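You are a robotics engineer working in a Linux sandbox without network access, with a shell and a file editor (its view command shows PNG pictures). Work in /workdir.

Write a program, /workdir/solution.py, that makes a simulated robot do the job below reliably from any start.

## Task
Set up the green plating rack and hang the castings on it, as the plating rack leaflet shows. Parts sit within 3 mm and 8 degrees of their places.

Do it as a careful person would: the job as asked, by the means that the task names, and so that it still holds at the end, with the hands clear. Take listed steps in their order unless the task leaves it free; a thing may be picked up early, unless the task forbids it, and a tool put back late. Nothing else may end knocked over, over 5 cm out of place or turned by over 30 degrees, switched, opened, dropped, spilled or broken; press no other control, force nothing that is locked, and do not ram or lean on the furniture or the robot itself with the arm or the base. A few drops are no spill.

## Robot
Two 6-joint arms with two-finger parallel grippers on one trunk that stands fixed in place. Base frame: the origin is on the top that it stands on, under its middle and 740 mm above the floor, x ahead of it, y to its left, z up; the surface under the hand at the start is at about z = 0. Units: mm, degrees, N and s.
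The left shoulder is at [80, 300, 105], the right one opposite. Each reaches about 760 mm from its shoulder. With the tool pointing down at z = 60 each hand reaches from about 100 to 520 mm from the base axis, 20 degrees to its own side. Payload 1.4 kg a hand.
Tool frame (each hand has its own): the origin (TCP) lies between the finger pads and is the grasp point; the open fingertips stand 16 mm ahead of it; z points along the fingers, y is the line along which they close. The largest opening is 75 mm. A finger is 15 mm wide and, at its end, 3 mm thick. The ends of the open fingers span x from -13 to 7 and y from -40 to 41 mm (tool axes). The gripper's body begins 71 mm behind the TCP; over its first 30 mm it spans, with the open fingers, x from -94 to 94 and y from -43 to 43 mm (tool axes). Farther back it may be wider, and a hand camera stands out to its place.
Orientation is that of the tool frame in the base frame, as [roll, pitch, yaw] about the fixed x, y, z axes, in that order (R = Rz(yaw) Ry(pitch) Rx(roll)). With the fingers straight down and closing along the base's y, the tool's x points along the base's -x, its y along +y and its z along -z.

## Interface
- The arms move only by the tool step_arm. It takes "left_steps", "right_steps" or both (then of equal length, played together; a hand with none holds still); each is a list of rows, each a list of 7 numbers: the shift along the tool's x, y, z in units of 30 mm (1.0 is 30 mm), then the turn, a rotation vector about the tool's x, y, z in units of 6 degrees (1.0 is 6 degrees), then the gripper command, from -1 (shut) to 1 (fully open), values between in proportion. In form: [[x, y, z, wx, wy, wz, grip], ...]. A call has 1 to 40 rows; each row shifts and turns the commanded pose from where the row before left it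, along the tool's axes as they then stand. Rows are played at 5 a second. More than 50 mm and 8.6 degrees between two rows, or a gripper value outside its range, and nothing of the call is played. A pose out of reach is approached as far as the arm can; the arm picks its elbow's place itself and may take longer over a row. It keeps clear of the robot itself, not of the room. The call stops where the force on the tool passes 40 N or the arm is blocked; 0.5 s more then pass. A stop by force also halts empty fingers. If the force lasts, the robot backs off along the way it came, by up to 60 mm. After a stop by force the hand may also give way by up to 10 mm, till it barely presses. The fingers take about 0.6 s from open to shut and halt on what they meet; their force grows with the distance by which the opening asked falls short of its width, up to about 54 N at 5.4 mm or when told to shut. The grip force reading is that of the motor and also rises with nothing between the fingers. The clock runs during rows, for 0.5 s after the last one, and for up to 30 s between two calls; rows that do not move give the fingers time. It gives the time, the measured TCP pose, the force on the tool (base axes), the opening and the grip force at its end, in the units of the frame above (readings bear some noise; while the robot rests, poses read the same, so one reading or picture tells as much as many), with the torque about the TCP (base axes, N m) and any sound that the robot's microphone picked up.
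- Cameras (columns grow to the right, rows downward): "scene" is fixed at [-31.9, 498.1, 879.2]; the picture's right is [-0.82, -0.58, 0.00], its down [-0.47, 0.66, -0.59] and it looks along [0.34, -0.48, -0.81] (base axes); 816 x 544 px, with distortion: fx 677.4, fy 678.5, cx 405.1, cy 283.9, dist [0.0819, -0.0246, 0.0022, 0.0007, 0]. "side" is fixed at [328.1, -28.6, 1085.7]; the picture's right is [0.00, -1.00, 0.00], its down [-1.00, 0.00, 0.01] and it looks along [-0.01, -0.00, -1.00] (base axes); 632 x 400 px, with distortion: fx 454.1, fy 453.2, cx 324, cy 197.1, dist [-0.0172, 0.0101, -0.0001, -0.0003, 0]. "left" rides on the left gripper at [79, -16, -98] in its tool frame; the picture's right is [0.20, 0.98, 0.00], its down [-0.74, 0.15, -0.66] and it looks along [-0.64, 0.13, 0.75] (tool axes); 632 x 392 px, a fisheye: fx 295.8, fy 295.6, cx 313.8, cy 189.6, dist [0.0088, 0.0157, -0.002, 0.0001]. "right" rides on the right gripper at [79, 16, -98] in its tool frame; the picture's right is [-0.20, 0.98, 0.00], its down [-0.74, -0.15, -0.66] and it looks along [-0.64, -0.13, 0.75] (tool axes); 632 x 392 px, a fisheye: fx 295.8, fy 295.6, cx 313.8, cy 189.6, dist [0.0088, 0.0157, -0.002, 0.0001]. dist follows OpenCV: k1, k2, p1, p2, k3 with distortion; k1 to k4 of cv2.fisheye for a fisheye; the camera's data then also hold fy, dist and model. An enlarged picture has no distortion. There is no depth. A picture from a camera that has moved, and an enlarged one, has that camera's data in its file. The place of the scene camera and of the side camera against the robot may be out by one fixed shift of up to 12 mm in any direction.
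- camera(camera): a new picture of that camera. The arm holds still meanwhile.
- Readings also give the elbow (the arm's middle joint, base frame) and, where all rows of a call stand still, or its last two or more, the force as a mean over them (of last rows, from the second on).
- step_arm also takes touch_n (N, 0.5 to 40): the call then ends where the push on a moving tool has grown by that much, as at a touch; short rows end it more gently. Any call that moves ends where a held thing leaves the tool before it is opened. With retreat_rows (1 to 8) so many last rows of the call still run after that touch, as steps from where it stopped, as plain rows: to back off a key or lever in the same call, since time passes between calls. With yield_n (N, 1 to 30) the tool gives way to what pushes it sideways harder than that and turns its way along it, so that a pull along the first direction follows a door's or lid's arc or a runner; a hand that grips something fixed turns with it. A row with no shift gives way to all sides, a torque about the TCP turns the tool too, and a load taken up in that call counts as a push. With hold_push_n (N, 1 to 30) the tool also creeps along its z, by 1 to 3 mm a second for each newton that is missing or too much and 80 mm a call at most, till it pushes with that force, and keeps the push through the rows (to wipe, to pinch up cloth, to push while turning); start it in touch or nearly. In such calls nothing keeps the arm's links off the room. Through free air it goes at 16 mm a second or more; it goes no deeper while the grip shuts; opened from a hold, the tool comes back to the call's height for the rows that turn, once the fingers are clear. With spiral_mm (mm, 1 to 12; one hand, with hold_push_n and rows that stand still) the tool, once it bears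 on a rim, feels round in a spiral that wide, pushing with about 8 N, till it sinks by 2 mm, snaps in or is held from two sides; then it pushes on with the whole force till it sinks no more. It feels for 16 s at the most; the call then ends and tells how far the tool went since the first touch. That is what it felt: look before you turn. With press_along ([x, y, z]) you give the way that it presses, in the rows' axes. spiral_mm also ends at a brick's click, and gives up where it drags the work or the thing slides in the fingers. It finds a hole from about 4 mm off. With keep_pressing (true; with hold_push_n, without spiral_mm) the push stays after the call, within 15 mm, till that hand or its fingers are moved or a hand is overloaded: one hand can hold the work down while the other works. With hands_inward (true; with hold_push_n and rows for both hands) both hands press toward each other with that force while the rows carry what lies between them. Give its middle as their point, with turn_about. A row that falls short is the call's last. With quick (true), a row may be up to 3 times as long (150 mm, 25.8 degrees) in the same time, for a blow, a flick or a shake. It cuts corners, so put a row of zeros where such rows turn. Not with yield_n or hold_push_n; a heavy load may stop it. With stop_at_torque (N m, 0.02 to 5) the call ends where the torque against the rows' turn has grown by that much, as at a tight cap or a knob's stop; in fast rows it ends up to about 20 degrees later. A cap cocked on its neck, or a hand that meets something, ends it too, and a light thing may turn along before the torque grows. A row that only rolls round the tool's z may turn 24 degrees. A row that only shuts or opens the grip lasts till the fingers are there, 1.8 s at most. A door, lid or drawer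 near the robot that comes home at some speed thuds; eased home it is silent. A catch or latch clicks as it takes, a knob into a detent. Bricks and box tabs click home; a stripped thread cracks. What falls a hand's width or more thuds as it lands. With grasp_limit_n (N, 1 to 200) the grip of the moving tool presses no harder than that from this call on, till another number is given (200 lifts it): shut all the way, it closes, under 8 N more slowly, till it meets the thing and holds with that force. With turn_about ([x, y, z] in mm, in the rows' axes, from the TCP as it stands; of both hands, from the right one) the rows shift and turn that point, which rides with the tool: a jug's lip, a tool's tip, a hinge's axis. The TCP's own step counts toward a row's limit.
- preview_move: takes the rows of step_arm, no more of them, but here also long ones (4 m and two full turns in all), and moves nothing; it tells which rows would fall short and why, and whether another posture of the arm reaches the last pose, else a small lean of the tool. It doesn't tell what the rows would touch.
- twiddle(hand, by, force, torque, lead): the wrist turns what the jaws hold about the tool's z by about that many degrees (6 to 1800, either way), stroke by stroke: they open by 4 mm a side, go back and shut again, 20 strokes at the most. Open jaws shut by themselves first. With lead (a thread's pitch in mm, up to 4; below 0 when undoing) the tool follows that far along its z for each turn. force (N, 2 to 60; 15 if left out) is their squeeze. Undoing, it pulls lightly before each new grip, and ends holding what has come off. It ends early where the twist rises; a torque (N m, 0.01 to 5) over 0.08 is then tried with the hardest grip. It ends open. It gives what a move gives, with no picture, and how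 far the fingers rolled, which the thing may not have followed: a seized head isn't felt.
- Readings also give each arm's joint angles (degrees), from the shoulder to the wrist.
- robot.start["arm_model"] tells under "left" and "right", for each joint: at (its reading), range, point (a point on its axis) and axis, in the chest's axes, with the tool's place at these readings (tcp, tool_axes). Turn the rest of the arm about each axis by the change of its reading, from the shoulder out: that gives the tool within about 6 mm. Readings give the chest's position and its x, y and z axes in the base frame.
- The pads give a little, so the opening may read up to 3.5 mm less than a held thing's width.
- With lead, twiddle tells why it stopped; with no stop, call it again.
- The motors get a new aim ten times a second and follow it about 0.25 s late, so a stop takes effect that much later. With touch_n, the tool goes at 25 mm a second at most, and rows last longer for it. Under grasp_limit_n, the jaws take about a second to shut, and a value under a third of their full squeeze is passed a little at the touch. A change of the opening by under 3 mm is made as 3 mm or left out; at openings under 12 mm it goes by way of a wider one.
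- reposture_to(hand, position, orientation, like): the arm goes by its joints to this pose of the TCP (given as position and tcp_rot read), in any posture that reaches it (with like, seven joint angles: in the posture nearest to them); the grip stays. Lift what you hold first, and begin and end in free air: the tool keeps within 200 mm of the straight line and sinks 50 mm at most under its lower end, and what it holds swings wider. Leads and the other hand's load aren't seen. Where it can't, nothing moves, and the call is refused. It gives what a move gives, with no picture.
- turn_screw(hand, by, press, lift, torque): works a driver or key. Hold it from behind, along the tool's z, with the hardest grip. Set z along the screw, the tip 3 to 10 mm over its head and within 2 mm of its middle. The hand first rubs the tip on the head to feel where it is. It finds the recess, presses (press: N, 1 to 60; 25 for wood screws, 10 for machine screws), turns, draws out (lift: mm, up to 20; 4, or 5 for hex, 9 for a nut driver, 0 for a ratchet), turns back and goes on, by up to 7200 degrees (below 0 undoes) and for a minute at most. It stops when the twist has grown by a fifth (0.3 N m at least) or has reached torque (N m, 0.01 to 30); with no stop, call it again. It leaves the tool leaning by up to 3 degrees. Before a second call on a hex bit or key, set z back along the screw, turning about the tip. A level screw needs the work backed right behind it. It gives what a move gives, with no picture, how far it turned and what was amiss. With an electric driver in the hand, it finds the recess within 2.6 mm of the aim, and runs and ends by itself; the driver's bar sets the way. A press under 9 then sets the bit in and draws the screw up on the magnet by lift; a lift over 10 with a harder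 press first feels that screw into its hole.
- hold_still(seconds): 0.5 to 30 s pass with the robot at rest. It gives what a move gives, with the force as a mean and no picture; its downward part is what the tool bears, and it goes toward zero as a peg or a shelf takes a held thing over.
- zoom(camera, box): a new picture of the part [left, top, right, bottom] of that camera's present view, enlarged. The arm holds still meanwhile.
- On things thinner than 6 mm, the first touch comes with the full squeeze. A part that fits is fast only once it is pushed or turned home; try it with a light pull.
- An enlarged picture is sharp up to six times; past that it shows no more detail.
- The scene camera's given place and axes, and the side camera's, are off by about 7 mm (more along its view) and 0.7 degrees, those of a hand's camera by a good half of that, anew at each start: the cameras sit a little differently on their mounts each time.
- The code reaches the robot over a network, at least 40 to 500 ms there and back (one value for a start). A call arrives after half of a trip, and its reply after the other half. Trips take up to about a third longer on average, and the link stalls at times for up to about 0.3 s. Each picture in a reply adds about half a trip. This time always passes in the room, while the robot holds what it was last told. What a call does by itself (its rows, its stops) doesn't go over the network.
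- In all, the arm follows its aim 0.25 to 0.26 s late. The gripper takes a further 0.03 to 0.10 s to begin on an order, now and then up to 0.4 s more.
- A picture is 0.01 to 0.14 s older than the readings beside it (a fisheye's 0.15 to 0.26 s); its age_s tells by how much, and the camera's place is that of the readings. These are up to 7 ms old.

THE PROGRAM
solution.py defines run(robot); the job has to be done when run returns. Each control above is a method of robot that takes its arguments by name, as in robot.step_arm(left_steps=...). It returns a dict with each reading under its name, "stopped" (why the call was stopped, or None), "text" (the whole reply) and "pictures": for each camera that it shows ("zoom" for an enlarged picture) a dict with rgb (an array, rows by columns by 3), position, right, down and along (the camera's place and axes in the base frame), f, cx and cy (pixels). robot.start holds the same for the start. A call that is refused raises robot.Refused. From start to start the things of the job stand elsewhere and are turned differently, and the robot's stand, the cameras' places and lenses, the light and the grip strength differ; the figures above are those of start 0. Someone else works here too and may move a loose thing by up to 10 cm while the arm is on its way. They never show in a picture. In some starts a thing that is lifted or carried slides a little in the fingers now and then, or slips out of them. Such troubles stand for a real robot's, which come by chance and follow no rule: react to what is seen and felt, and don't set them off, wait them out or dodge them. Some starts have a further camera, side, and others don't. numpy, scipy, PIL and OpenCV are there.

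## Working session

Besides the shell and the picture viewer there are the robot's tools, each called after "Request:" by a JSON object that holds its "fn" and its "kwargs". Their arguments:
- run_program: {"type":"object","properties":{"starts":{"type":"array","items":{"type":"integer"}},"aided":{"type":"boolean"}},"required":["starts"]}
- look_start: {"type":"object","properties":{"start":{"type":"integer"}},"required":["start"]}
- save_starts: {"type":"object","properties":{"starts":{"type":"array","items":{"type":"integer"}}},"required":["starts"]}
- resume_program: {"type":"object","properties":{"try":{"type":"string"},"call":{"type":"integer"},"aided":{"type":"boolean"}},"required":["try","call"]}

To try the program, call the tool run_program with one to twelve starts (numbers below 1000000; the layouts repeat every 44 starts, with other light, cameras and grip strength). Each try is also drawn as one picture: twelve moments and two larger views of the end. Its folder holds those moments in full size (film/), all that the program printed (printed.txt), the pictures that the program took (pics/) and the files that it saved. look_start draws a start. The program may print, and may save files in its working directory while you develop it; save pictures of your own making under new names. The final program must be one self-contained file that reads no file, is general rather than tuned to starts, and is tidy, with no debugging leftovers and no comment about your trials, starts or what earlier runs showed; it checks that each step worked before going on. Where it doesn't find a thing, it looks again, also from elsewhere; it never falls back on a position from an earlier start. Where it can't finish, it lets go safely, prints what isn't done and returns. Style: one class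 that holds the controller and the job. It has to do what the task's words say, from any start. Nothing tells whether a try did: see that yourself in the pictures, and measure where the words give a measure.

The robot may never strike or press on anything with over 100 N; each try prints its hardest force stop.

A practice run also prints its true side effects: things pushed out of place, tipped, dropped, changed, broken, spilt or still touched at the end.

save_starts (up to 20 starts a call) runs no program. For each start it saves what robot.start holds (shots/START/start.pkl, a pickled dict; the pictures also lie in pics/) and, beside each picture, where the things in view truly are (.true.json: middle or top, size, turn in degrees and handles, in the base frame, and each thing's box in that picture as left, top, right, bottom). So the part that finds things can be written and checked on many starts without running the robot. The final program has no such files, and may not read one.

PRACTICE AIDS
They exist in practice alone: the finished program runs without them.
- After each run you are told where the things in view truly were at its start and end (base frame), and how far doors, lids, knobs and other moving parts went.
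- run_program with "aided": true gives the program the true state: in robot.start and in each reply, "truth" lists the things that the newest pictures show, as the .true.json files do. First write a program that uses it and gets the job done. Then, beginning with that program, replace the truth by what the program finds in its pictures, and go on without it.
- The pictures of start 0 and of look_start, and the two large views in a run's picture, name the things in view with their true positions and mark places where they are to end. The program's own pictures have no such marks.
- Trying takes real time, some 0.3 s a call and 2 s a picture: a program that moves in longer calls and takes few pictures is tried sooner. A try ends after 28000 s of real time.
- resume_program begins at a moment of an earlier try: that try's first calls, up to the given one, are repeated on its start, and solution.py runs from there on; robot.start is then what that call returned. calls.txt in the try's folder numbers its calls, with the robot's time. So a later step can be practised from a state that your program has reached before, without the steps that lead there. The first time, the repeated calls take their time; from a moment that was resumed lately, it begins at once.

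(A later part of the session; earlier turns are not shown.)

```bash
cd /workdir && sed -n 55,135p src/p1.py | cut -c1-150 | grep -v '^$'; grep -n "^def seats" -A18 src/p3.py | cut -c1-140; cat > g2.py <<'EOF'
import glob,pickle,sys,numpy as np,types
src=''.join(open(f'src/p{i}.py').read() for i in range(6));exec(src)
np.set_printoptions(suppress=True,linewidth=200,precision=1)
d=pickle.load(open('runs/075_start27/dbg.pkl','rb'))
j=PlatingRackJob.__new__(PlatingRackJob);vars(j).update(d['st'])
for a in j.arms: a.held=None;a.trim=np.eye(4);a.bumps=[]
j.things=[j.rack]
for n,s in enumerate(j.seats[:15]):
    if s.kind in RADIUS:
        R=RADIUS[s.kind];P=j.rack.pose@s.aim;out=[]
        fam={f'D{t}':(grasp(np.eye(4),t,0,12,2*R,0),0) for t in range(-45,91,15)}
        fam.update({f'F{t}/{f}':(grasp(frame(z=R-1,rz=90),t,0,12,7,0),f) for t in range(-90,91,30) for f in (0,4)})
        for arm in j.arms:
            for k,(g,f) in fam.items():
                r=j.best_reach(arm,s.kind,P@frame(-f),g,True)
                if r: out.append((round(r.cost),arm.name[0]+k,(r.tool[:3,2]*10).round().astype(int).tolist()))
        out.sort();print(n,s.kind,P[:3,3],len(out),out[:2],[o for o in out if o[1][1]=='D'][:1],flush=True)
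    j.things.append(Bag(kind=s.kind,pose=j.rack.pose@s.pose,seat=s))
print([ (x,round(j.clutter_gap(np.array([[x,41,z,0.]]),False))) for x in (520,560,600) for z in (100,250)])
EOF
timeout 550 python3 g2.py
```

```text
    """A shape that is bare up to x = coloured_from; its tall faces look grey at angles with a sine below `sheen`."""
    boxes = [box for piece in pieces for box in piece.boxes]
    hulls = np.array([np.resize(hull, (32, 3)) for piece in pieces for hull in piece.hulls])
    low, high = hulls.min((0, 1)), hulls.max((0, 1))
    edges = np.vstack([piece.edges for piece in pieces])
    sparse = np.unique((edges[:, :3] / 6).round(), axis=0, return_index=True)[1]
    return Bag(edges=edges, hulls=hulls, colour=colour, coloured_from=coloured_from, sheen=sheen,
               middle=(low + high) / 2, half=(high - low) / 2, balls=edges[sparse][:, [0, 1, 2, 12]],
               box_poses=np.array([inv(pose) for pose, _ in boxes]), box_sizes=np.array([size for _, size in boxes]))
# The rack's frame has its origin under the middle of its plate, x to the back and y to the left.
POCKETS = [(-59.9, 77.06), (-14.9, 127.06), (30.1, 177.06)]  # x and top, from the low bar to the top bar
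POCKET_DEPTH = 15.
PLATE = np.array([85., 125., 4.])  # half its length and width, and its thickness
POST_X, POST_Y, POST_TOP = 64., 108., 215.
PRONGS = (-78., -26., 26., 78.)
RADIUS = {'ring': 11.7, 'medium hoop': 15., 'large hoop': 18.}
WALL = 2.3
def rack_shape():
    pieces = [rod([63.9, -POST_Y, 190.3], [63.9, POST_Y, 190.3], 3.7)]
    rail_tops = [(x + 5.8, top - 19) for x, top in POCKETS[1:]] + [(67.2, 187.3)]
    for side in (-1, 1):
        y = side * POST_Y
        pieces += [rod([POST_X, y, 12], [POST_X, y, 193], 3.77), rod([-69.2, y, 12], [-58.4, y, 58], 3.77),
                   rod([POST_X, y, 193.3], [POST_X, y, POST_TOP], 6.76, 2, ends=True)]
        for (x, top), (rail_x, rail_z) in zip(POCKETS, rail_tops):
            pieces += [brick([x - 7.46, side * 100.1, top - 22.7], [x + 7.46, side * 119.8, top]),
                       rod([x + 6.3, y, top - 19], [rail_x, y, rail_z], 3.77)]
        for x in (-70, POST_X):
            pieces[0].boxes += brick([x - 8, y - 8, 0], [x + 8, y + 8, 10]).boxes
    pieces[0].boxes += brick(PLATE * [-1, -1, -2], PLATE).boxes
    return union(pieces, 'green')
def bar_shape(with_body, with_prongs):
    """Origin in its middle, y along it, prongs toward -x; with the edges of its green body, its bare prongs or both."""
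    body = [brick([-3, -115.5, -9], [3, 115.5, 9], 2, .9)]
    prongs = [brick([-25, y - 2.5, -9], [end, y + 2.5, top], 1.5, .2)
              for y in PRONGS for end, top in ((-3, -7), (-23.4, -3.5))]
    for piece in body * (not with_body) + prongs * (not with_prongs):
        piece.edges = piece.edges[:0]
    shape = union(body + prongs, 'green', -3.1, .27 * with_prongs)
    shape.balls = np.vstack([shape.balls, [[x, y, -6.5, 2.5] for x in (-22.5, -13) for y in PRONGS]])
    return shape
def casting_shape(radius, colour):
    """Origin in the middle, axis along x.  The more its rim mirrors the room, the smaller it looks."""
    scale = {'copper': 1.006, 'gold': 1.002, 'silver': .995}[colour]
    section = [(way * x, scale * (radius - depth)) for way in (-1, 1)
               for x, depth in ((3.3, WALL), (3.55, 1.4), (3.15, .35), (1.1, 0))]
    angles = np.linspace(0, 2 * np.pi, 25)
    pieces = [convex([[x, r * np.cos(a), r * np.sin(a)] for x, r in section for a in pair], 1.6)
              for pair in zip(angles, angles[1:])]
    pieces[0].boxes = [(frame(rx=angle), [2.5, radius - 1, .4 * radius - 1, 1]) for angle in (0, 45, 90, 135)]
    return union(pieces, colour)
def hook_shape():
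    """Origin in the middle of the collar, stem toward -z, curl toward +x."""
    curl = [[13 - 13 * np.cos(a), 0, 26 + 13 * np.sin(a)] for a in np.linspace(0, np.pi, 9)]
    wire = [[0, 0, 6.9]] + curl
    pieces = [brick([-5.9, -5.9, -6.9], [5.9, 5.9, 6.9], 1.5), rod([0, 0, -23.8], [0, 0, -6.9], 2.9, 1.5, ends=True),
              rod(curl[-1], [26, 0, 16], 2.75, 1.5, ends=True)]
    return union(pieces + [rod(a, b, 2.75, 1.5) for a, b in zip(wire, wire[1:])], 'copper')
SHAPES = {'frame': rack_shape(), 'bar': bar_shape(True, False), 'prongs': bar_shape(False, True), 'hook': hook_shape(),
          'ring': casting_shape(RADIUS['ring'], 'copper'),
          'medium hoop': casting_shape(RADIUS['medium hoop'], 'gold'),
          'large hoop': casting_shape(RADIUS['large hoop'], 'silver'),
          'tray': union([brick([-80, -76, 0], [80, 76, 12])], 'pale'),
          'block': union([brick([-60, -20, 0], [60, 20, 20])], 'pale')}
CLOSE_UPS = {**SHAPES, 'bar': bar_shape(True, True)}
RACK_HULL = ConvexHull(np.vstack([SHAPES['frame'].balls[:, :3], CORNERS * PLATE])).equations
# A finger's cross-sections in the tool frame, less their rounding: z, from x, to x, inner and outer face.
FINGER = np.array([[15.3, -2.9, 5.8, .76, 2.3], [6, -11.8, 6.3, .65, 3.8], [-8, -22.6, 6.2, .8, 6],
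4:def seats():
5-    """The leaflet's steps in order: each part's kind, its pose in the rack's frame and the bar that it needs first.
6-
7-    A large hoop beside a pocket is let go off the middle of its prong, which leaves room for the outer finger.
8-    """
9-    def seat(kind, pose, base=None):
10-        outer = (kind == 'large hoop') * np.fix(pose[1, 3] / PRONGS[-1])
11-        aim = pose @ frame(0, -4 * outer, 1.2 * abs(outer))
12-        return Bag(kind=kind, pose=pose, aim=aim, base=base, thing=None, attempts=0)
13-
14-    bars = []
15-    for x, top in POCKETS:
16-        bars.append(seat('bar', frame(x, 0, top - POCKET_DEPTH + 9), *bars[-1:]))
17-    castings = [seat(kind, bar.pose @ frame(-13.5, y, -7 - np.sqrt((radius - WALL) ** 2 - 2.5 ** 2)), bar)
18-                for (kind, radius), bar in zip(RADIUS.items(), bars[::-1])
19-                for y in np.take(PRONGS, [3, 0, 2, 1] if kind == 'large hoop' else [3, 2, 1, 0])]
20-    return bars + castings + [seat('hook', frame(POST_X, y, POST_TOP + 6.9)) for y in (POST_Y, -POST_Y)]
21-
22-
3 ring [393.9 -40.9 155. ] 0 [] []
4 ring [392.3  11.1 155. ] 0 [] []
5 ring [390.7  63.  155. ] 0 [] []
6 ring [389.1 115.  155. ] 0 [] []
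7 medium hoop [438.9 -39.5 101.6] 0 [] []
8 medium hoop [437.3  12.5 101.6] 0 [] []
9 medium hoop [435.7  64.4 101.6] 0 [] []
10 medium hoop [434.1 116.4 101.6] 0 [] []
11 large hoop [483.7 -34.1  49.8] 0 [] []
12 large hoop [479.2 113.8  49.8] 0 [] []
13 large hoop [482.3  13.8  48.6] 0 [] []
14 large hoop [480.6  65.8  48.6] 0 [] []
[(520, 65), (520, 150), (560, 60), (560, 145), (600, 60), (600, 145)]
```

```bash
cd /workdir && md5sum solution.py old/final_083.py && cat t11.py | cut -c1-200 && python3 - <<'EOF'
import cv2,numpy as np
im=cv2.imread('/workdir/runs/083_start599/pics/000_side.png');im=(255*(im/255.)**.7).astype(np.uint8)
cv2.imwrite('/workdir/m.png',cv2.resize(im[20:340,60:560],None,fx=1.8,fy=1.8,interpolation=cv2.INTER_CUBIC))
EOF
```

```text
e27bc97004c048b3b75c78f76cb67cee  solution.py
e27bc97004c048b3b75c78f76cb67cee  old/final_083.py
NOSIDE=False;MAXBAD=3
def main(j):
    for n in j.fixed: j.overview(n)
    for a in j.arms: j.attempt(j.raise_arm,a)
    j.get_ready()
    arm=j.arms[0]
    G=[grasp(frame(63.9,0,190.3,rz=90*e),0,0,4,7.4,0) for e in (1,-1)]
    g=max(G,key=lambda g:leeway(j.solve(arm,j.rack.pose@g.pose)))
    L([j.solve(arm,j.rack.pose@g.pose) for g in G])
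    j.make_way(arm,j.rack.pose@g.pose)
    j.travel(arm,j.solve(arm,frame(z=30)@j.rack.pose@g.pose),28);j.sight_rack(arm)
    T=j.rack.pose@g.pose;j.glide(arm,[T]);j.set_grip(arm,0)
    def say(h):
        _print(h,(j.tool_pose(arm)-T)[:3,3].round(),D.last['left_force'],D.rack['centre'],D.rack['tilt'])
    say(0);H=[]
    for h in range(5,45,5):
        j.play_rows(arm,[angles_for(1,frame(z=5)@chain(1,arm.aim)[-1])]*3);say(h);H.append(h)
        if abs(D.last['left_force'][2])>19 or D.rack['tilt']>4: break
    for h in H[::-1]:
        j.play_rows(arm,[angles_for(1,frame(z=-5)@chain(1,arm.aim)[-1])]*3);say(h-5)
    j.set_grip(arm,28);j.glide(arm,[frame(z=30)@T])
```

View /workdir/m.png

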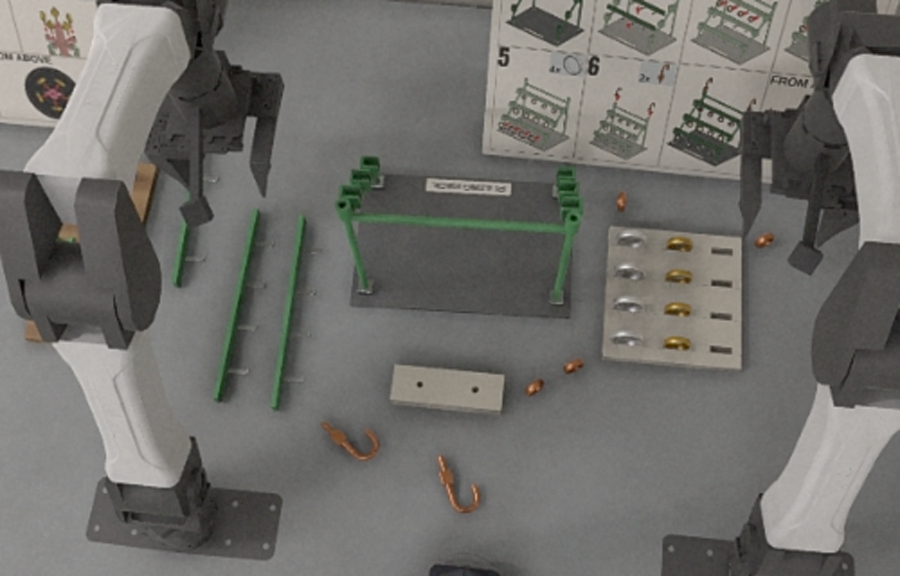

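```bash
cd /workdir && cat > g2.py <<'EOF'
import glob,pickle,sys,numpy as np,types,time
src=''.join(open(f'src/p{i}.py').read() for i in range(6));exec(src)
np.set_printoptions(suppress=True,linewidth=200,precision=1)
d=pickle.load(open('runs/075_start27/dbg.pkl','rb'))
j=PlatingRackJob.__new__(PlatingRackJob);vars(j).update(d['st'])
for a in j.arms: a.held=None;a.trim=np.eye(4);a.bumps=[]
if __name__=='__main__':
  print(j.rack.pose[:3,3],heading(j.rack.pose))
  for x,y,f in [(400,130,-70),(400,150,-90),(400,150,-110),(390,200,-100),(390,200,-130),(380,240,-110),(390,150,-140),(380,200,110)]:
    j.rack.pose=frame(x,y,rz=f+180);j.things=[j.rack];o=[];t=time.time()
    for n,s in enumerate(j.seats):
        if n>2:
            o.append('/'.join(str(min([round(r.cost+g.cost) for g in GRASPS[s.kind] if (r:=j.best_seating(a,s,g))],default='-')) for a in j.arms))
        j.things.append(Bag(kind=s.kind,pose=j.rack.pose@s.pose,seat=s))
    print(x,y,f,' '.join(o),round(time.time()-t),flush=True)
EOF
timeout 550 python3 g2.py
```

```text
[408.1  37.6   0. ] -178.22671142758998
400 130 -70 -/2 -/3 -/6 -/10 -/7 -/6 -/7 -/9 -/7 -/8 -/5 -/6 5/2 3/11 12
400 150 -90 13/3 9/3 9/4 9/5 13/4 9/2 10/4 10/7 12/6 -/6 33/5 34/5 1/6 3/- 11
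400 150 -110 12/3 8/3 8/3 6/4 12/3 7/1 8/1 9/3 12/2 13/6 7/0 11/3 0/7 3/- 9
390 200 -100 12/4 8/4 8/4 8/6 12/4 7/2 8/2 9/4 12/3 9/6 7/1 7/2 25/10 3/9 8
390 200 -130 3/5 2/4 2/4 2/3 9/4 1/2 2/1 3/2 4/3 3/2 1/1 1/1 5/10 3/8 7
380 240 -110 12/5 3/5 3/5 3/5 11/4 4/3 3/3 4/4 12/3 9/3 6/2 6/1 1/11 7/- 7
390 150 -140 2/4 1/3 2/2 2/1 5/4 1/1 1/1 3/2 3/3 3/2 1/1 1/0 5/9 4/5 8
380 200 110 2/- 1/- 1/- 2/- 7/- 5/- 1/- 3/- 7/- 5/- 5/- 5/- 3/5 3/1 10
```

```bash
cd /workdir && sed -n '/def carry_along/,/def views_all_round/p' src/p4.py | grep -v '^$'
```

```text
    def carry_along(self):
        """Brings up to date the poses of the rack, of what is on it and of what the hands hold."""
        self.rack.pose = frame(*self.errors[-3:-1], rz=self.errors[-1])
        for thing in self.things:
            if thing.seat or thing is self.fallen:
                thing.pose = self.rack.pose @ thing.on_rack
        for arm in self.arms:
            if arm.held:
                arm.held.pose = self.tool_pose(arm) @ arm.hold
    # ------------------------------------------------------------ the rack as a gauge
    def doubt_rack(self, shift, turn):
        self.errors_cov[-3:, -3:] += np.diag(np.square([shift, shift, turn]))
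    def move_rack_to(self, pose):
        self.errors[-3:] = *pose[:2, 3], heading(pose)
        self.doubt_rack(8, 2)
        self.carry_along()
    def find_rack(self):
        """Looks for the frame anywhere on the table."""
        for y in (0, 150, -200):
            self.uncover(frame(350, y))
            for name in sorted(self.fixed, reverse=True):
                guesses = rack_guesses(self.wide_views(name)[0], .55)
                for guess in guesses:
                    view = self.look_at(name, apply(guess, SHAPES['frame'].balls[:, :3]), 40)
                    found = best_fit(view, SHAPES['frame'], guesses, [9, 9, 9, .7, .7, 4], view.hidden)
                    if found.score > .6 and found.score * found.count > 190:
                        self.move_rack_to(found.pose)
                        return
        raise Setback('the rack is not to be seen')
    def check_rack(self):
        """Looks for the frame anew if the last overviews don't show it where it was."""
        fits = [fit(view, SHAPES['frame'], self.rack.pose, spread([2.5, 2.5, .5, .1, .1, .5]),
                    self.masked(view, self.rack), (4, 3))
                for view in self.overviews]
        found = max(fits, key=lambda found: found.count)
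        if found.count > 150 and (found.score < .6 or norm((found.pose - self.rack.pose)[:3, 3]) > 6):
            self.find_rack()
    def gauge_shape(self):
        """The frame together with the bars that sit in it."""
        frame_shape, bar = SHAPES['frame'], SHAPES['bar']
        shifts = [thing.seat.pose[:3, 3] for thing in self.seated('bar')]
        edges = bar.edges[abs(bar.edges[:, 1]) < 96][::2]
        return union([Bag(edges=frame_shape.edges, hulls=frame_shape.hulls, boxes=[])]
                     + [Bag(edges=edges + np.r_[shift, np.zeros(10)], hulls=bar.hulls + shift, boxes=[])
                        for shift in shifts], 'green')
    def error_rows(self, pose_for):
        """How a pose that depends on the errors moves with each of them."""
        back = inv(pose_for(self.errors))
        return np.array([twist(back @ pose_for(self.errors + nudge)) / .05
                         for nudge in .05 * np.eye(len(self.errors))]).T
    def correct_arm(self, arm, seen, surveyed):
        """Corrects an arm's errors by how far from its surveyed place the hand sees a point."""
        rider = inv(self.tool_pose(arm)) @ frame(*seen)
        rows = self.error_rows(lambda errors: self.tool_pose(arm, errors=errors) @ rider)[:3]
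        weight, miss = inv(rows @ self.errors_cov @ rows.T + np.diag(np.square([2.5, 2.5, 1.2]))), surveyed - seen
        gain = self.errors_cov @ rows.T @ weight
        self.errors += gain @ miss / max(1, np.sqrt(miss @ weight @ miss / 15))
        self.errors_cov -= gain @ rows @ self.errors_cov
        self.carry_along()
    def sight_rack(self, arm, near=None):
        """Measures the rack with a hand's camera, which corrects both the rack's pose and the arm's errors."""
        arm.trim = np.eye(4)
        self.carry_along()
        points, lens = apply(self.rack.pose, SHAPES['frame'].balls[:, :3]), self.lenses[arm.name]
        if near is None:
            at, inside = self.raw_pixels(arm.name, points)
            column = np.clip(at[inside, 0].mean() - lens['cx'], -70, 70) if inside.any() else 0
            view = self.take_view(arm.name, np.array([lens['cx'] + column, lens['cy']]), np.full(2, np.inf))
        else:
            points = np.vstack([points[norm(points - near, axis=1) < 135], near + 25 * CORNERS])
            view = self.look_at(arm.name, points, 8)
        shape = self.gauge_shape()
        def seen(errors):
            return inv(self.tool_pose(arm, errors=errors) @ arm.mount) @ frame(*errors[-3:-1], rz=errors[-1])
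        before = self.errors.copy(), self.errors_cov.copy()
        for doubt, noise in (((.2, .05), .4), ((1, .3), 1.2), ((6, 2), 1.2), (None, 1.2)):
            if doubt:
                self.doubt_rack(*doubt)
            else:
                self.move_rack_to(best_fit(view, shape, rack_guesses(view), [6, 6, 2, .5, .5, 4], view.hidden).pose)
            rows = self.error_rows(seen)
            cov = rows @ self.errors_cov @ rows.T + spread([noise] * 3 + [noise / 3] * 3, inv(seen(self.errors)))
            found = fit(view, shape, self.rack.pose, cov, self.masked(view, self.rack, *self.seated('bar')),
                        (20, 15, 11, 8, 6, 4, 3, 3))
            change = twist(inv(self.rack.pose) @ found.pose)
            if found.score > .55 and found.count > 40 and change @ inv(cov) @ change < 30:
                gain = self.errors_cov @ rows.T @ inv(cov)
                self.errors += gain @ change
                self.errors_cov -= gain @ (cov - found.cov) @ gain.T
                self.carry_along()
                view.pose = self.rack.pose @ inv(found.pose) @ view.pose
                arm.trim = inv(self.tool_pose(arm)) @ view.pose @ inv(arm.mount)
                self.carry_along()
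                return view
        self.errors, self.errors_cov = before
        self.carry_along()
        raise Setback(f'the {arm.name} hand does not see the rack where it was')
    def sight_fingers(self, arm):
        """Measures how a hand's camera sits on it."""
        shape, tool = hand_shape(arm.opening), self.tool_pose(arm)
        view = self.look_at(arm.name, apply(tool, shape.edges[:, :3]), 13)
        carry, nothing = carrier(arm.mount), np.zeros_like(view.hidden)
        cov = carry @ arm.mount_cov @ carry.T
        loose = cov + spread([.2, .2, .6, .05, .05, .05], arm.mount)
        starts = [slide(view, shape, tool @ frame(*depth * arm.mount[:3, 2]), loose, nothing)
                  for depth in np.linspace(-4.5, 4.5, 15) * np.sqrt(arm.mount_cov[2, 2])]
        found = fit(view, shape, tool, loose, nothing, (16, 12, 9, 7, 5, 4, 3),
                    max(starts, key=lambda start: start[0])[1])
        if found.score > .6:
            gain = cov @ inv(loose)
            arm.mount = inv(frame(*gain @ twist(inv(tool) @ found.pose))) @ arm.mount
            arm.mount_cov = inv(carry) @ (cov - gain @ (loose - found.cov) @ gain.T) @ inv(carry).T
    def viewpoints(self, arm):
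        """Postures, well clear of everything and unlike each other, from which a hand sees the whole rack."""
        others = self.robot_balls([self.other(arm)])
        rng, middle, good = np.random.default_rng(0), apply(self.rack.pose, [0, 0, 110]), []
        for q in rng.uniform([-75, -22, 70, 25, -45, -80], [75, 25, 125, 82, 45, 80], (2500, 6)):
            tool = self.tool_pose(arm, q)
            seen = apply(inv(tool @ arm.mount), middle)
            if 230 < norm(seen) < 430 and (abs(seen[:2] / seen[2] - [0, -.15]) < [.45, .25]).all() and seen[2] > 0:
                balls = self.body_balls(arm, q, tool, 75)
                midway = (middle[1] + 300 * arm.side) / 2
                sideways = abs(balls[:, 1] - midway).max() - abs(middle[1] - midway)
                if balls[:, 2].min() > 105 and sideways < 90 and balls[:, 0].max() < middle[0] + 30 \
                        and self.gap(balls, others - [0, 0, 0, 20], enough=45) >= 45:
                    good.append(q)
        chosen = sorted(good, key=lambda q: norm(q - arm.q))[:1]
        while good and len(chosen) < 7:
            chosen.append(max(good, key=lambda q: min(norm(q - taken) for taken in chosen)))
        return chosen
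    def calibrate_arm(self, arm):
        sightings = 0
        for q in self.viewpoints(arm):
            try:
                self.travel(arm, q, 75)
                if arm.mount_cov[2, 2] > .5 ** 2:
                    self.sight_fingers(arm)
                self.sight_rack(arm)
                sightings += 1
            except Setback as setback:
                print(setback)
            if sightings == 5:
                break
        self.park(arm)
    def gauged_view(self, name):
        """A fixed camera's view of the rack, with the camera's pose measured against it; None if that fails."""
        view = self.look_at(name, apply(self.rack.pose, SHAPES['frame'].balls[:, :3]), 30)
        cov = spread([8, 8, 10, .6, .6, .6], inv(self.rack.pose) @ view.pose)
        found = fit(view, self.gauge_shape(), self.rack.pose, cov, self.masked(view, self.rack, *self.seated('bar')))
        view.pose = self.rack.pose @ inv(found.pose) @ view.pose
        view.marks = np.float32(project(view, apply(self.rack.pose, CORNERS[1::2] * PLATE)))
        return view if found.score > .5 and found.count > 200 else None
    def views_all_round(self):
```

```bash
cd /workdir && sed -n '/def survey/,/def raise_arm/p' src/p4.py | grep -v '^$'; sed -n '/def map_clutter/,/^    def [a-ln-z]/p' src/p4.py | grep -v '^$' | head -50; grep -n "^def rack_guesses" -A4 src/p2.py; grep -n "^def gap_to" -A10 src/p1.py
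```

```text
    def survey(self):
        """Looks afresh, from one stance of the arms after another, until every loose part is known."""
        self.things = [thing for thing in self.things if thing.seat or thing.kind not in PARTS]
        self.overviews, self.in_doubt, self.fallen = [], False, None
        hands = [arm.name for arm in self.arms]
        stances = [(None, self.fixed), ((-45, 45), [*self.fixed, *hands]), ((0, 0), [*hands, *self.fixed]),
                   ((-75, 75), hands), ((40, -40), [*hands, *self.fixed]), ((75, 0), self.fixed)]
        for number, (swings, names) in enumerate(stances):
            if swings:
                for arm, swing in zip(self.arms, swings):
                    self.attempt(self.park, arm, swing)
            else:
                self.uncover(self.rack.pose)
            wides = {name: [self.overview(name)] for name in names if name in self.fixed}
            if not swings:
                self.check_rack()
                if self.bar_lost:
                    self.find_fallen_bar()
            for name in names:
                for wide in wides.get(name) or self.wide_views(name):
                    self.find_parts(wide)
                    if not any(self.missing(kind) for kind in PARTS) and (self.loose('block') or number > 1):
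                        self.map_clutter()
                        return
        self.empty_places, self.searched_all = [], True
    def raise_arm(self, arm):
    def map_clutter(self):
        """Maps where no fixed camera sees the bare table: leaflets, walls and whatever else stands about."""
        self.map_walls()
        for view in self.overviews:
            paint(view, [CORNERS * (PLATE + [6, 4, 1])], self.rack.pose, view.known)
            for thing in self.things:
                view.known |= grown(paint(view, SHAPES[thing.kind].hulls, thing.pose), 4)
        bare = self.seen_cells(view.bare for view in self.overviews)
        self.open_table = ndimage.binary_erosion(ndimage.binary_closing(bare, np.ones((8, 8))), iterations=2)
        taken = self.seen_cells(view.taken & (view.known == 0) for view in self.overviews)
        clutter = cv2.morphologyEx((taken & ~bare).astype(np.uint8), cv2.MORPH_OPEN, np.ones((2, 2), np.uint8))
        clutter = ndimage.binary_fill_holes(cv2.morphologyEx(clutter, cv2.MORPH_CLOSE, np.ones((5, 5), np.uint8)))
        clutter = ndimage.binary_opening(clutter, np.ones((4, 4)))
        if clutter.any():
            inside = ndimage.distance_transform_edt(clutter) * MAP_CELL
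            outside, nearest = ndimage.distance_transform_edt(~clutter, return_indices=True)
            labels = ndimage.label(clutter)[0]
            self.clutter_depth = inside - outside * MAP_CELL
            self.clutter_tall = np.isin(labels, labels[inside > 36])[tuple(nearest)] & (MAP_CELLS[..., 0] > 130)
    def overview(self, name):
324:def rack_guesses(view, unseen=0.):
325-    """Level poses at which the rack's frame covers the most green; what the robot hides counts as `unseen`."""
326-    blur = 4 * view.f / max(250, norm(view.pose[:3, 3] - [350, 0, 100]))
327-    green = cv2.resize((tint(view, 'green') > .12).astype(np.uint8), None, fx=.5, fy=.5)
328-    green = cv2.morphologyEx(green, cv2.MORPH_TOPHAT, np.ones((2 * int(2.5 * blur) + 1,) * 2, np.uint8))
185:def gap_to(shape, pose, balls, enough):
186-    """The least distance from the balls to a shape, or `enough` where it is more."""
187-    points = (balls[:, :3] - pose[:3, 3]) @ pose[:3, :3]
188-    near = box_distance(points - shape.middle, shape.half) - balls[:, 3] < enough + shape.half.max() / 5
189-    if not near.any():
190-        return enough
191-    local = points[near] @ shape.box_poses[:, :3, :3].transpose(0, 2, 1) + shape.box_poses[:, None, :3, 3]
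192-    sizes = shape.box_sizes[:, None]
193-    return min(enough, (box_distance(local, sizes[..., :3]) - sizes[..., 3] - balls[near, 3]).min())
194-
```

```bash
cd /workdir && cat > e1.py <<'EOF'
from ed import rep, span
rep('''def likenesses(kind):
''','''def dragged(rack, post, direction):
    """The rack's poses during one stroke that drags it by a post; it swings round that by its friction on the table."""
    poses, step = [rack], apply(frame(rz=direction), [16, 0, 0])
    for _ in range(4):
        pivot = apply(poses[-1], post)
        lever = pivot - poses[-1][:3, 3]
        turn = np.degrees(np.cross(lever, step)[2] / (lever @ lever + PLATE @ PLATE / 2))
        poses.append(frame(*pivot + step, rz=turn) @ frame(*-pivot) @ poses[-1])
    return np.array(poses)


def averted(rack, side):
    """By how many degrees the rack's front is turned away from the shoulder on this side."""
    x, y, _ = apply(inv(rack), np.multiply(JOINTS[0][0], [1, side, 0]))
    return abs(np.degrees(np.arctan2(y, -x)))


def likenesses(kind):
''')
rep('''SHIFTING_GRASPS = {''','''POST_GRASPS = {(POST_X, y, 0): [grasp(frame(POST_X, y, 50, rz=way), tilt, -2, 5, 7.5, abs(tilt - 55) / 15)
                                for tilt in (55, 42, 68) for way in range(0, 360, 15)] for y in (POST_Y, -POST_Y)}
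SHIFTING_GRASPS = {''')
rep('''    # ------------------------------------------------------------ a bar that has fallen into the rack
''','''    # ------------------------------------------------------------ a rack that faces away

    def best_stroke(self, post, poses):
        """The best arm and grasp for dragging the rack through these poses by a post."""
        riders, options = [self.rack, *self.seated('bar')], []
        for arm, grasp in itertools.product(self.arms, POST_GRASPS[post]):
            racks = poses[[0, 0, -1, -1]]
            tools = racks @ grasp.pose @ [frame(z=-back * STRAIGHT_IN[0]) for back in (1, 0, 0, 1)]
            path = angles_for(arm.side, tools) - self.errors[arm.part][:6]
            if leeway(path).min() > 8:
                options.append(Bag(arm=arm, grasp=grasp, way=inv(poses[0]) @ poses[1:], stops=zip(racks, tools, path),
                                   cost=grasp.cost + norm(path[:, 4:] / [40, 120], axis=1).max()))

        def has_room(arm, rack, tool, q):
            balls = self.body_balls(arm, q, tool, POST_OPENING)
            return (self.body_gap(arm, q) > arm.body_room and self.gap(balls, MAST, riders) > 8
                    and all(gap_to(SHAPES[rider.kind], rack @ inv(self.rack.pose) @ rider.pose, balls, 6.) > 5
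                            for rider in riders))

        return next((option for option in sorted(options, key=lambda option: option.cost)
                     if all(has_room(option.arm, *stop) for stop in option.stops)), None)

    def first_stroke(self, side, margin=16.):
        """The first of some strokes that bring the rack, clear of everything, to face the shoulder on this side."""
        corners = CORNERS[[0, 2, 6, 4, 0]] * PLATE * [1, 1, 0]
        rim = np.linspace(corners[:-1], corners[1:], 24).reshape(-1, 3)

        def room_around(rack):
            balls = np.c_[apply(rack, rim)[:, :2], np.full((len(rim), 2), [8, margin])]
            return self.gaps(balls, np.vstack([MAST, FEET]) + [0, 0, 0, 90], [self.rack, *self.seated('bar')], 0.)

        nodes, visited, needed = [Bag(poses=[self.rack.pose], post=None, strokes=[], cost=0.)], set(), \\
            room_around(self.rack.pose) - 1
        while nodes and len(visited) < 200:
            nodes.sort(key=lambda node: -node.cost)
            node = nodes.pop()
            rack = node.poses[-1]
            cell = (*np.round(rack[:2, 3] / 15), round(heading(rack) / 7))
            strokes = node.strokes + [cell not in visited and self.best_stroke(post, node.poses)
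                                      for post in [node.post] if post]
            if not all(strokes):
                continue
            if strokes and averted(rack, side) < 20:
                return strokes[0]
            visited.add(cell)
            for post, direction in itertools.product(POST_GRASPS, range(0, 360, 20)):
                poses = dragged(rack, post, direction)
                if poses[-1][0, 3] < max(410, rack[0, 3]) and all((room_around(pose) >= needed).all() for pose in poses[:0:-1]):
                    nodes.append(Bag(poses=poses, post=post, strokes=strokes,
                                     cost=len(strokes) + averted(poses[-1], side) / 12 + abs(poses[-1][1, 3]) / 100))
        return self.first_stroke(side, margin / 2) if margin > 8 else None

    def drag(self, arm, grasp, way):
        """Takes hold of a post, drags the rack along a way given in its own frame, and finds where it then stands."""
        self.make_way(arm, self.rack.pose @ way[-1] @ grasp.pose)
        self.get_in_step(arm, afresh=True)
        self.travel(arm, self.solve(arm, self.rack.pose @ grasp.pose @ frame(z=-STRAIGHT_IN[0])), POST_OPENING)
        planned, arm.way_out, arm.width = self.rack.pose, [self.tool_pose(arm)], grasp.width
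        self.sight_rack(arm)
        if abs(twist(inv(planned) @ self.rack.pose)).max() > 8:
            raise Setback('the rack is not where it was')
        self.glide(arm, [self.rack.pose @ grasp.pose @ frame(z=-back) for back in STRAIGHT_IN[1:]])
        try:
            self.set_grip(arm, 0)
            if not self.holds_well(arm):
                raise Setback('the fingers missed the post')
            self.glide(arm, self.rack.pose @ way @ grasp.pose, 4., free=False)
            self.ease(arm)
        finally:
            self.move_rack_to(self.tool_pose(arm) @ inv(grasp.pose))
            self.doubt_rack(8, 5)
            arm.way_out = [self.tool_pose(arm) @ frame(z=-STRAIGHT_IN[0])]
            self.set_grip(arm, POST_OPENING)
        self.back_out(arm)
        self.sight_rack(arm)

    def turn_rack(self):
        """Drags the rack round if its prongs point away from both arms, toward the arm on the castings' side."""
        if min(averted(self.rack.pose, arm.side) for arm in self.arms) < 75:
            return
        self.survey()
        aside = sum((thing.pose - self.rack.pose)[1, 3] for kind in RADIUS for thing in self.loose(kind))
        for side in (1, -1) if aside > 0 else (-1, 1):
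            for _ in range(15):
                if averted(self.rack.pose, side) < 28:
                    self.calibrate()
                    return
                if not (stroke := self.first_stroke(side)):
                    break
                if not self.attempt(self.drag, stroke.arm, stroke.grasp, stroke.way):
                    self.recover()
                self.survey()
        raise Setback('no room to turn the rack')

    # ------------------------------------------------------------ a bar that has fallen into the rack
''')
rep('''        self.drive(arm, [arm.q + self.errors[arm.part][12:18] * arm.play], 3., free=False)  # eases the pressure
''','''        self.ease(arm)
''')
rep('''    def set_grip(self, arm, opening):
''','''    def ease(self, arm):
        """Takes the pressure off whatever the hand bears against."""
        self.drive(arm, [arm.q + self.errors[arm.part][12:18] * arm.play], 3., free=False)

    def set_grip(self, arm, opening):
''')
rep('''        self.things = [self.rack]
        for arm in self.arms:
''','''        self.things = [self.rack]
        self.calibrate()

    def calibrate(self):
        for arm in self.arms:
''')
rep("BACK_OFF = 28.\n","BACK_OFF = 28.\nPOST_OPENING = 32.\n")
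rep('''                self.complete([seat for seat in self.seats if seat.kind in PARTS[:step + 1]])
''','''                self.complete([seat for seat in self.seats if seat.kind in PARTS[:step + 1]])
                if PARTS[step] == 'bar':  # they are off the table now, and nothing hangs on them yet
                    self.attempt(self.turn_rack, tries=2)
''')
rep("'draw_out',","'draw_out','drag','first_stroke',")
EOF
python3 e1.py; python3 chk.py; grep -n "^CORNERS" src/p*.py; cat > g3.py <<'EOF'
exec(open('g2.py').read().split("if __name__")[0])
j.things=[j.rack]
for s in j.seats[:3]:
    s.thing=Bag(kind='bar',pose=j.rack.pose@s.pose,seat=s,on_rack=s.pose);j.things.append(s.thing)
j.things+=[Bag(kind=k,pose=p,seat=None) for k,p in [('tray',frame(364,-205)),('block',frame(238,48,rz=90)),('ring',frame(240,-57,12)),('ring',frame(269,-98,12)),('ring',frame(477,-140,12)),('hook',frame(170,170,6,ry=90))]]
for k in range(9):
    t=time.time();s=j.first_stroke(-1)
    if not s: print('none',time.time()-t);break
    j.move_rack_to(j.rack.pose@s.way[-1]);print(s.arm.name,s.grasp.pose[:3,3],s.grasp.pose[:3,2],j.errors[-3:],round(averted(j.rack.pose,-1)),round(time.time()-t,1),flush=True)
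    if averted(j.rack.pose,-1)<28: break
EOF
timeout 500 python3 g3.py
```

```text
undefined set() unused set()
{'setback'} unused {'_'}
src/p1.py:6:CORNERS = np.array(list(itertools.product((-1., 1.), repeat=3)))
none 0.4041554927825928
```

```bash
cd /workdir && cmp solution.py old/final_083.py && echo same && wc -l solution.py src/*.py && cat g3.py && grep -n "def dragged\|def averted\|POST_GRASPS\|POST_OPENING\|def ease\|def calibrate\|def best_stroke\|def first_stroke\|def drag\|def turn_rack" src/*.py
```

```text
same
  2691 solution.py
   133 src/p0.py
   194 src/p1.py
   401 src/p2.py
   595 src/p3.py
   542 src/p4.py
   949 src/p5.py
  5505 total
exec(open('g2.py').read().split("if __name__")[0])
j.things=[j.rack]
for s in j.seats[:3]:
    s.thing=Bag(kind='bar',pose=j.rack.pose@s.pose,seat=s,on_rack=s.pose);j.things.append(s.thing)
j.things+=[Bag(kind=k,pose=p,seat=None) for k,p in [('tray',frame(364,-205)),('block',frame(238,48,rz=90)),('ring',frame(240,-57,12)),('ring',frame(269,-98,12)),('ring',frame(477,-140,12)),('hook',frame(170,170,6,ry=90))]]
for k in range(9):
    t=time.time();s=j.first_stroke(-1)
    if not s: print('none',time.time()-t);break
    j.move_rack_to(j.rack.pose@s.way[-1]);print(s.arm.name,s.grasp.pose[:3,3],s.grasp.pose[:3,2],j.errors[-3:],round(averted(j.rack.pose,-1)),round(time.time()-t,1),flush=True)
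    if averted(j.rack.pose,-1)<28: break
src/p3.py:141:def dragged(rack, post, direction):
src/p3.py:152:def averted(rack, side):
src/p3.py:169:POST_GRASPS = {(POST_X, y, 0): [grasp(frame(POST_X, y, 50, rz=way), tilt, -2, 5, 7.5, abs(tilt - 55) / 15)
src/p3.py:178:POST_OPENING = 32.
src/p3.py:398:    def ease(self, arm):
src/p4.py:225:    def calibrate_arm(self, arm):
src/p4.py:534:    def calibrate(self):
src/p5.py:626:    def best_stroke(self, post, poses):
src/p5.py:629:        for arm, grasp in itertools.product(self.arms, POST_GRASPS[post]):
src/p5.py:638:            balls = self.body_balls(arm, q, tool, POST_OPENING)
src/p5.py:646:    def first_stroke(self, side, margin=16.):
src/p5.py:669:            for post, direction in itertools.product(POST_GRASPS, range(0, 360, 20)):
src/p5.py:676:    def drag(self, arm, grasp, way):
src/p5.py:680:        self.travel(arm, self.solve(arm, self.rack.pose @ grasp.pose @ frame(z=-STRAIGHT_IN[0])), POST_OPENING)
src/p5.py:696:            self.set_grip(arm, POST_OPENING)
src/p5.py:700:    def turn_rack(self):
```

```bash
cd /workdir && for i in 0 1 2 3 4 5; do diff old/src_083/p$i.py src/p$i.py; done
```

```text
140a141,157
> def dragged(rack, post, direction):
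>     """The rack's poses during one stroke that drags it by a post; it swings round that by its friction on the table."""
>     poses, step = [rack], apply(frame(rz=direction), [16, 0, 0])
>     for _ in range(4):
>         pivot = apply(poses[-1], post)
>         lever = pivot - poses[-1][:3, 3]
>         turn = np.degrees(np.cross(lever, step)[2] / (lever @ lever + PLATE @ PLATE / 2))
>         poses.append(frame(*pivot + step, rz=turn) @ frame(*-pivot) @ poses[-1])
>     return np.array(poses)
> 
> 
> def averted(rack, side):
>     """By how many degrees the rack's front is turned away from the shoulder on this side."""
>     x, y, _ = apply(inv(rack), np.multiply(JOINTS[0][0], [1, side, 0]))
>     return abs(np.degrees(np.arctan2(y, -x)))
> 
> 
151a169,170
> POST_GRASPS = {(POST_X, y, 0): [grasp(frame(POST_X, y, 50, rz=way), tilt, -2, 5, 7.5, abs(tilt - 55) / 15)
>                                 for tilt in (55, 42, 68) for way in range(0, 360, 15)] for y in (POST_Y, -POST_Y)}
158a178
> POST_OPENING = 32.
376a397,400
> 
>     def ease(self, arm):
>         """Takes the pressure off whatever the hand bears against."""
>         self.drive(arm, [arm.q + self.errors[arm.part][12:18] * arm.play], 3., free=False)
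531a532,534
>         self.calibrate()
> 
>     def calibrate(self):
401c401
<         self.drive(arm, [arm.q + self.errors[arm.part][12:18] * arm.play], 3., free=False)  # eases the pressure
---
>         self.ease(arm)
623a624,717
>     # ------------------------------------------------------------ a rack that faces away
> 
>     def best_stroke(self, post, poses):
>         """The best arm and grasp for dragging the rack through these poses by a post."""
>         riders, options = [self.rack, *self.seated('bar')], []
>         for arm, grasp in itertools.product(self.arms, POST_GRASPS[post]):
>             racks = poses[[0, 0, -1, -1]]
>             tools = racks @ grasp.pose @ [frame(z=-back * STRAIGHT_IN[0]) for back in (1, 0, 0, 1)]
>             path = angles_for(arm.side, tools) - self.errors[arm.part][:6]
>             if leeway(path).min() > 8:
>                 options.append(Bag(arm=arm, grasp=grasp, way=inv(poses[0]) @ poses[1:], stops=zip(racks, tools, path),
>                                    cost=grasp.cost + norm(path[:, 4:] / [40, 120], axis=1).max()))
> 
>         def has_room(arm, rack, tool, q):
>             balls = self.body_balls(arm, q, tool, POST_OPENING)
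>             return (self.body_gap(arm, q) > arm.body_room and self.gap(balls, MAST, riders) > 8
>                     and all(gap_to(SHAPES[rider.kind], rack @ inv(self.rack.pose) @ rider.pose, balls, 6.) > 5
>                             for rider in riders))
> 
>         return next((option for option in sorted(options, key=lambda option: option.cost)
>                      if all(has_room(option.arm, *stop) for stop in option.stops)), None)
> 
>     def first_stroke(self, side, margin=16.):
>         """The first of some strokes that bring the rack, clear of everything, to face the shoulder on this side."""
>         corners = CORNERS[[0, 2, 6, 4, 0]] * PLATE * [1, 1, 0]
>         rim = np.linspace(corners[:-1], corners[1:], 24).reshape(-1, 3)
> 
>         def room_around(rack):
>             balls = np.c_[apply(rack, rim)[:, :2], np.full((len(rim), 2), [8, margin])]
>             return self.gaps(balls, np.vstack([MAST, FEET]) + [0, 0, 0, 90], [self.rack, *self.seated('bar')], 0.)
> 
>         nodes, visited, needed = [Bag(poses=[self.rack.pose], post=None, strokes=[], cost=0.)], set(), \
>             room_around(self.rack.pose) - 1
>         while nodes and len(visited) < 200:
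>             nodes.sort(key=lambda node: -node.cost)
>             node = nodes.pop()
>             rack = node.poses[-1]
>             cell = (*np.round(rack[:2, 3] / 15), round(heading(rack) / 7))
>             strokes = node.strokes + [cell not in visited and self.best_stroke(post, node.poses)
>                                       for post in [node.post] if post]
>             if not all(strokes):
>                 continue
>             if strokes and averted(rack, side) < 20:
>                 return strokes[0]
>             visited.add(cell)
>             for post, direction in itertools.product(POST_GRASPS, range(0, 360, 20)):
>                 poses = dragged(rack, post, direction)
>                 if poses[-1][0, 3] < max(410, rack[0, 3]) and all((room_around(pose) >= needed).all() for pose in poses[:0:-1]):
>                     nodes.append(Bag(poses=poses, post=post, strokes=strokes,
>                                      cost=len(strokes) + averted(poses[-1], side) / 12 + abs(poses[-1][1, 3]) / 100))
>         return self.first_stroke(side, margin / 2) if margin > 8 else None
> 
>     def drag(self, arm, grasp, way):
>         """Takes hold of a post, drags the rack along a way given in its own frame, and finds where it then stands."""
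>         self.make_way(arm, self.rack.pose @ way[-1] @ grasp.pose)
>         self.get_in_step(arm, afresh=True)
>         self.travel(arm, self.solve(arm, self.rack.pose @ grasp.pose @ frame(z=-STRAIGHT_IN[0])), POST_OPENING)
>         planned, arm.way_out, arm.width = self.rack.pose, [self.tool_pose(arm)], grasp.width
>         self.sight_rack(arm)
>         if abs(twist(inv(planned) @ self.rack.pose)).max() > 8:
>             raise Setback('the rack is not where it was')
>         self.glide(arm, [self.rack.pose @ grasp.pose @ frame(z=-back) for back in STRAIGHT_IN[1:]])
>         try:
>             self.set_grip(arm, 0)
>             if not self.holds_well(arm):
>                 raise Setback('the fingers missed the post')
>             self.glide(arm, self.rack.pose @ way @ grasp.pose, 4., free=False)
>             self.ease(arm)
>         finally:
>             self.move_rack_to(self.tool_pose(arm) @ inv(grasp.pose))
>             self.doubt_rack(8, 5)
>             arm.way_out = [self.tool_pose(arm) @ frame(z=-STRAIGHT_IN[0])]
>             self.set_grip(arm, POST_OPENING)
>         self.back_out(arm)
>         self.sight_rack(arm)
> 
>     def turn_rack(self):
>         """Drags the rack round if its prongs point away from both arms, toward the arm on the castings' side."""
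>         if min(averted(self.rack.pose, arm.side) for arm in self.arms) < 75:
>             return
>         self.survey()
>         aside = sum((thing.pose - self.rack.pose)[1, 3] for kind in RADIUS for thing in self.loose(kind))
>         for side in (1, -1) if aside > 0 else (-1, 1):
>             for _ in range(15):
>                 if averted(self.rack.pose, side) < 28:
>                     self.calibrate()
>                     return
>                 if not (stroke := self.first_stroke(side)):
>                     break
>                 if not self.attempt(self.drag, stroke.arm, stroke.grasp, stroke.way):
>                     self.recover()
>                 self.survey()
>         raise Setback('no room to turn the rack')
> 
844a939,940
>                 if PARTS[step] == 'bar':  # they are off the table now, and nothing hangs on them yet
>                     self.attempt(self.turn_rack, tries=2)
```

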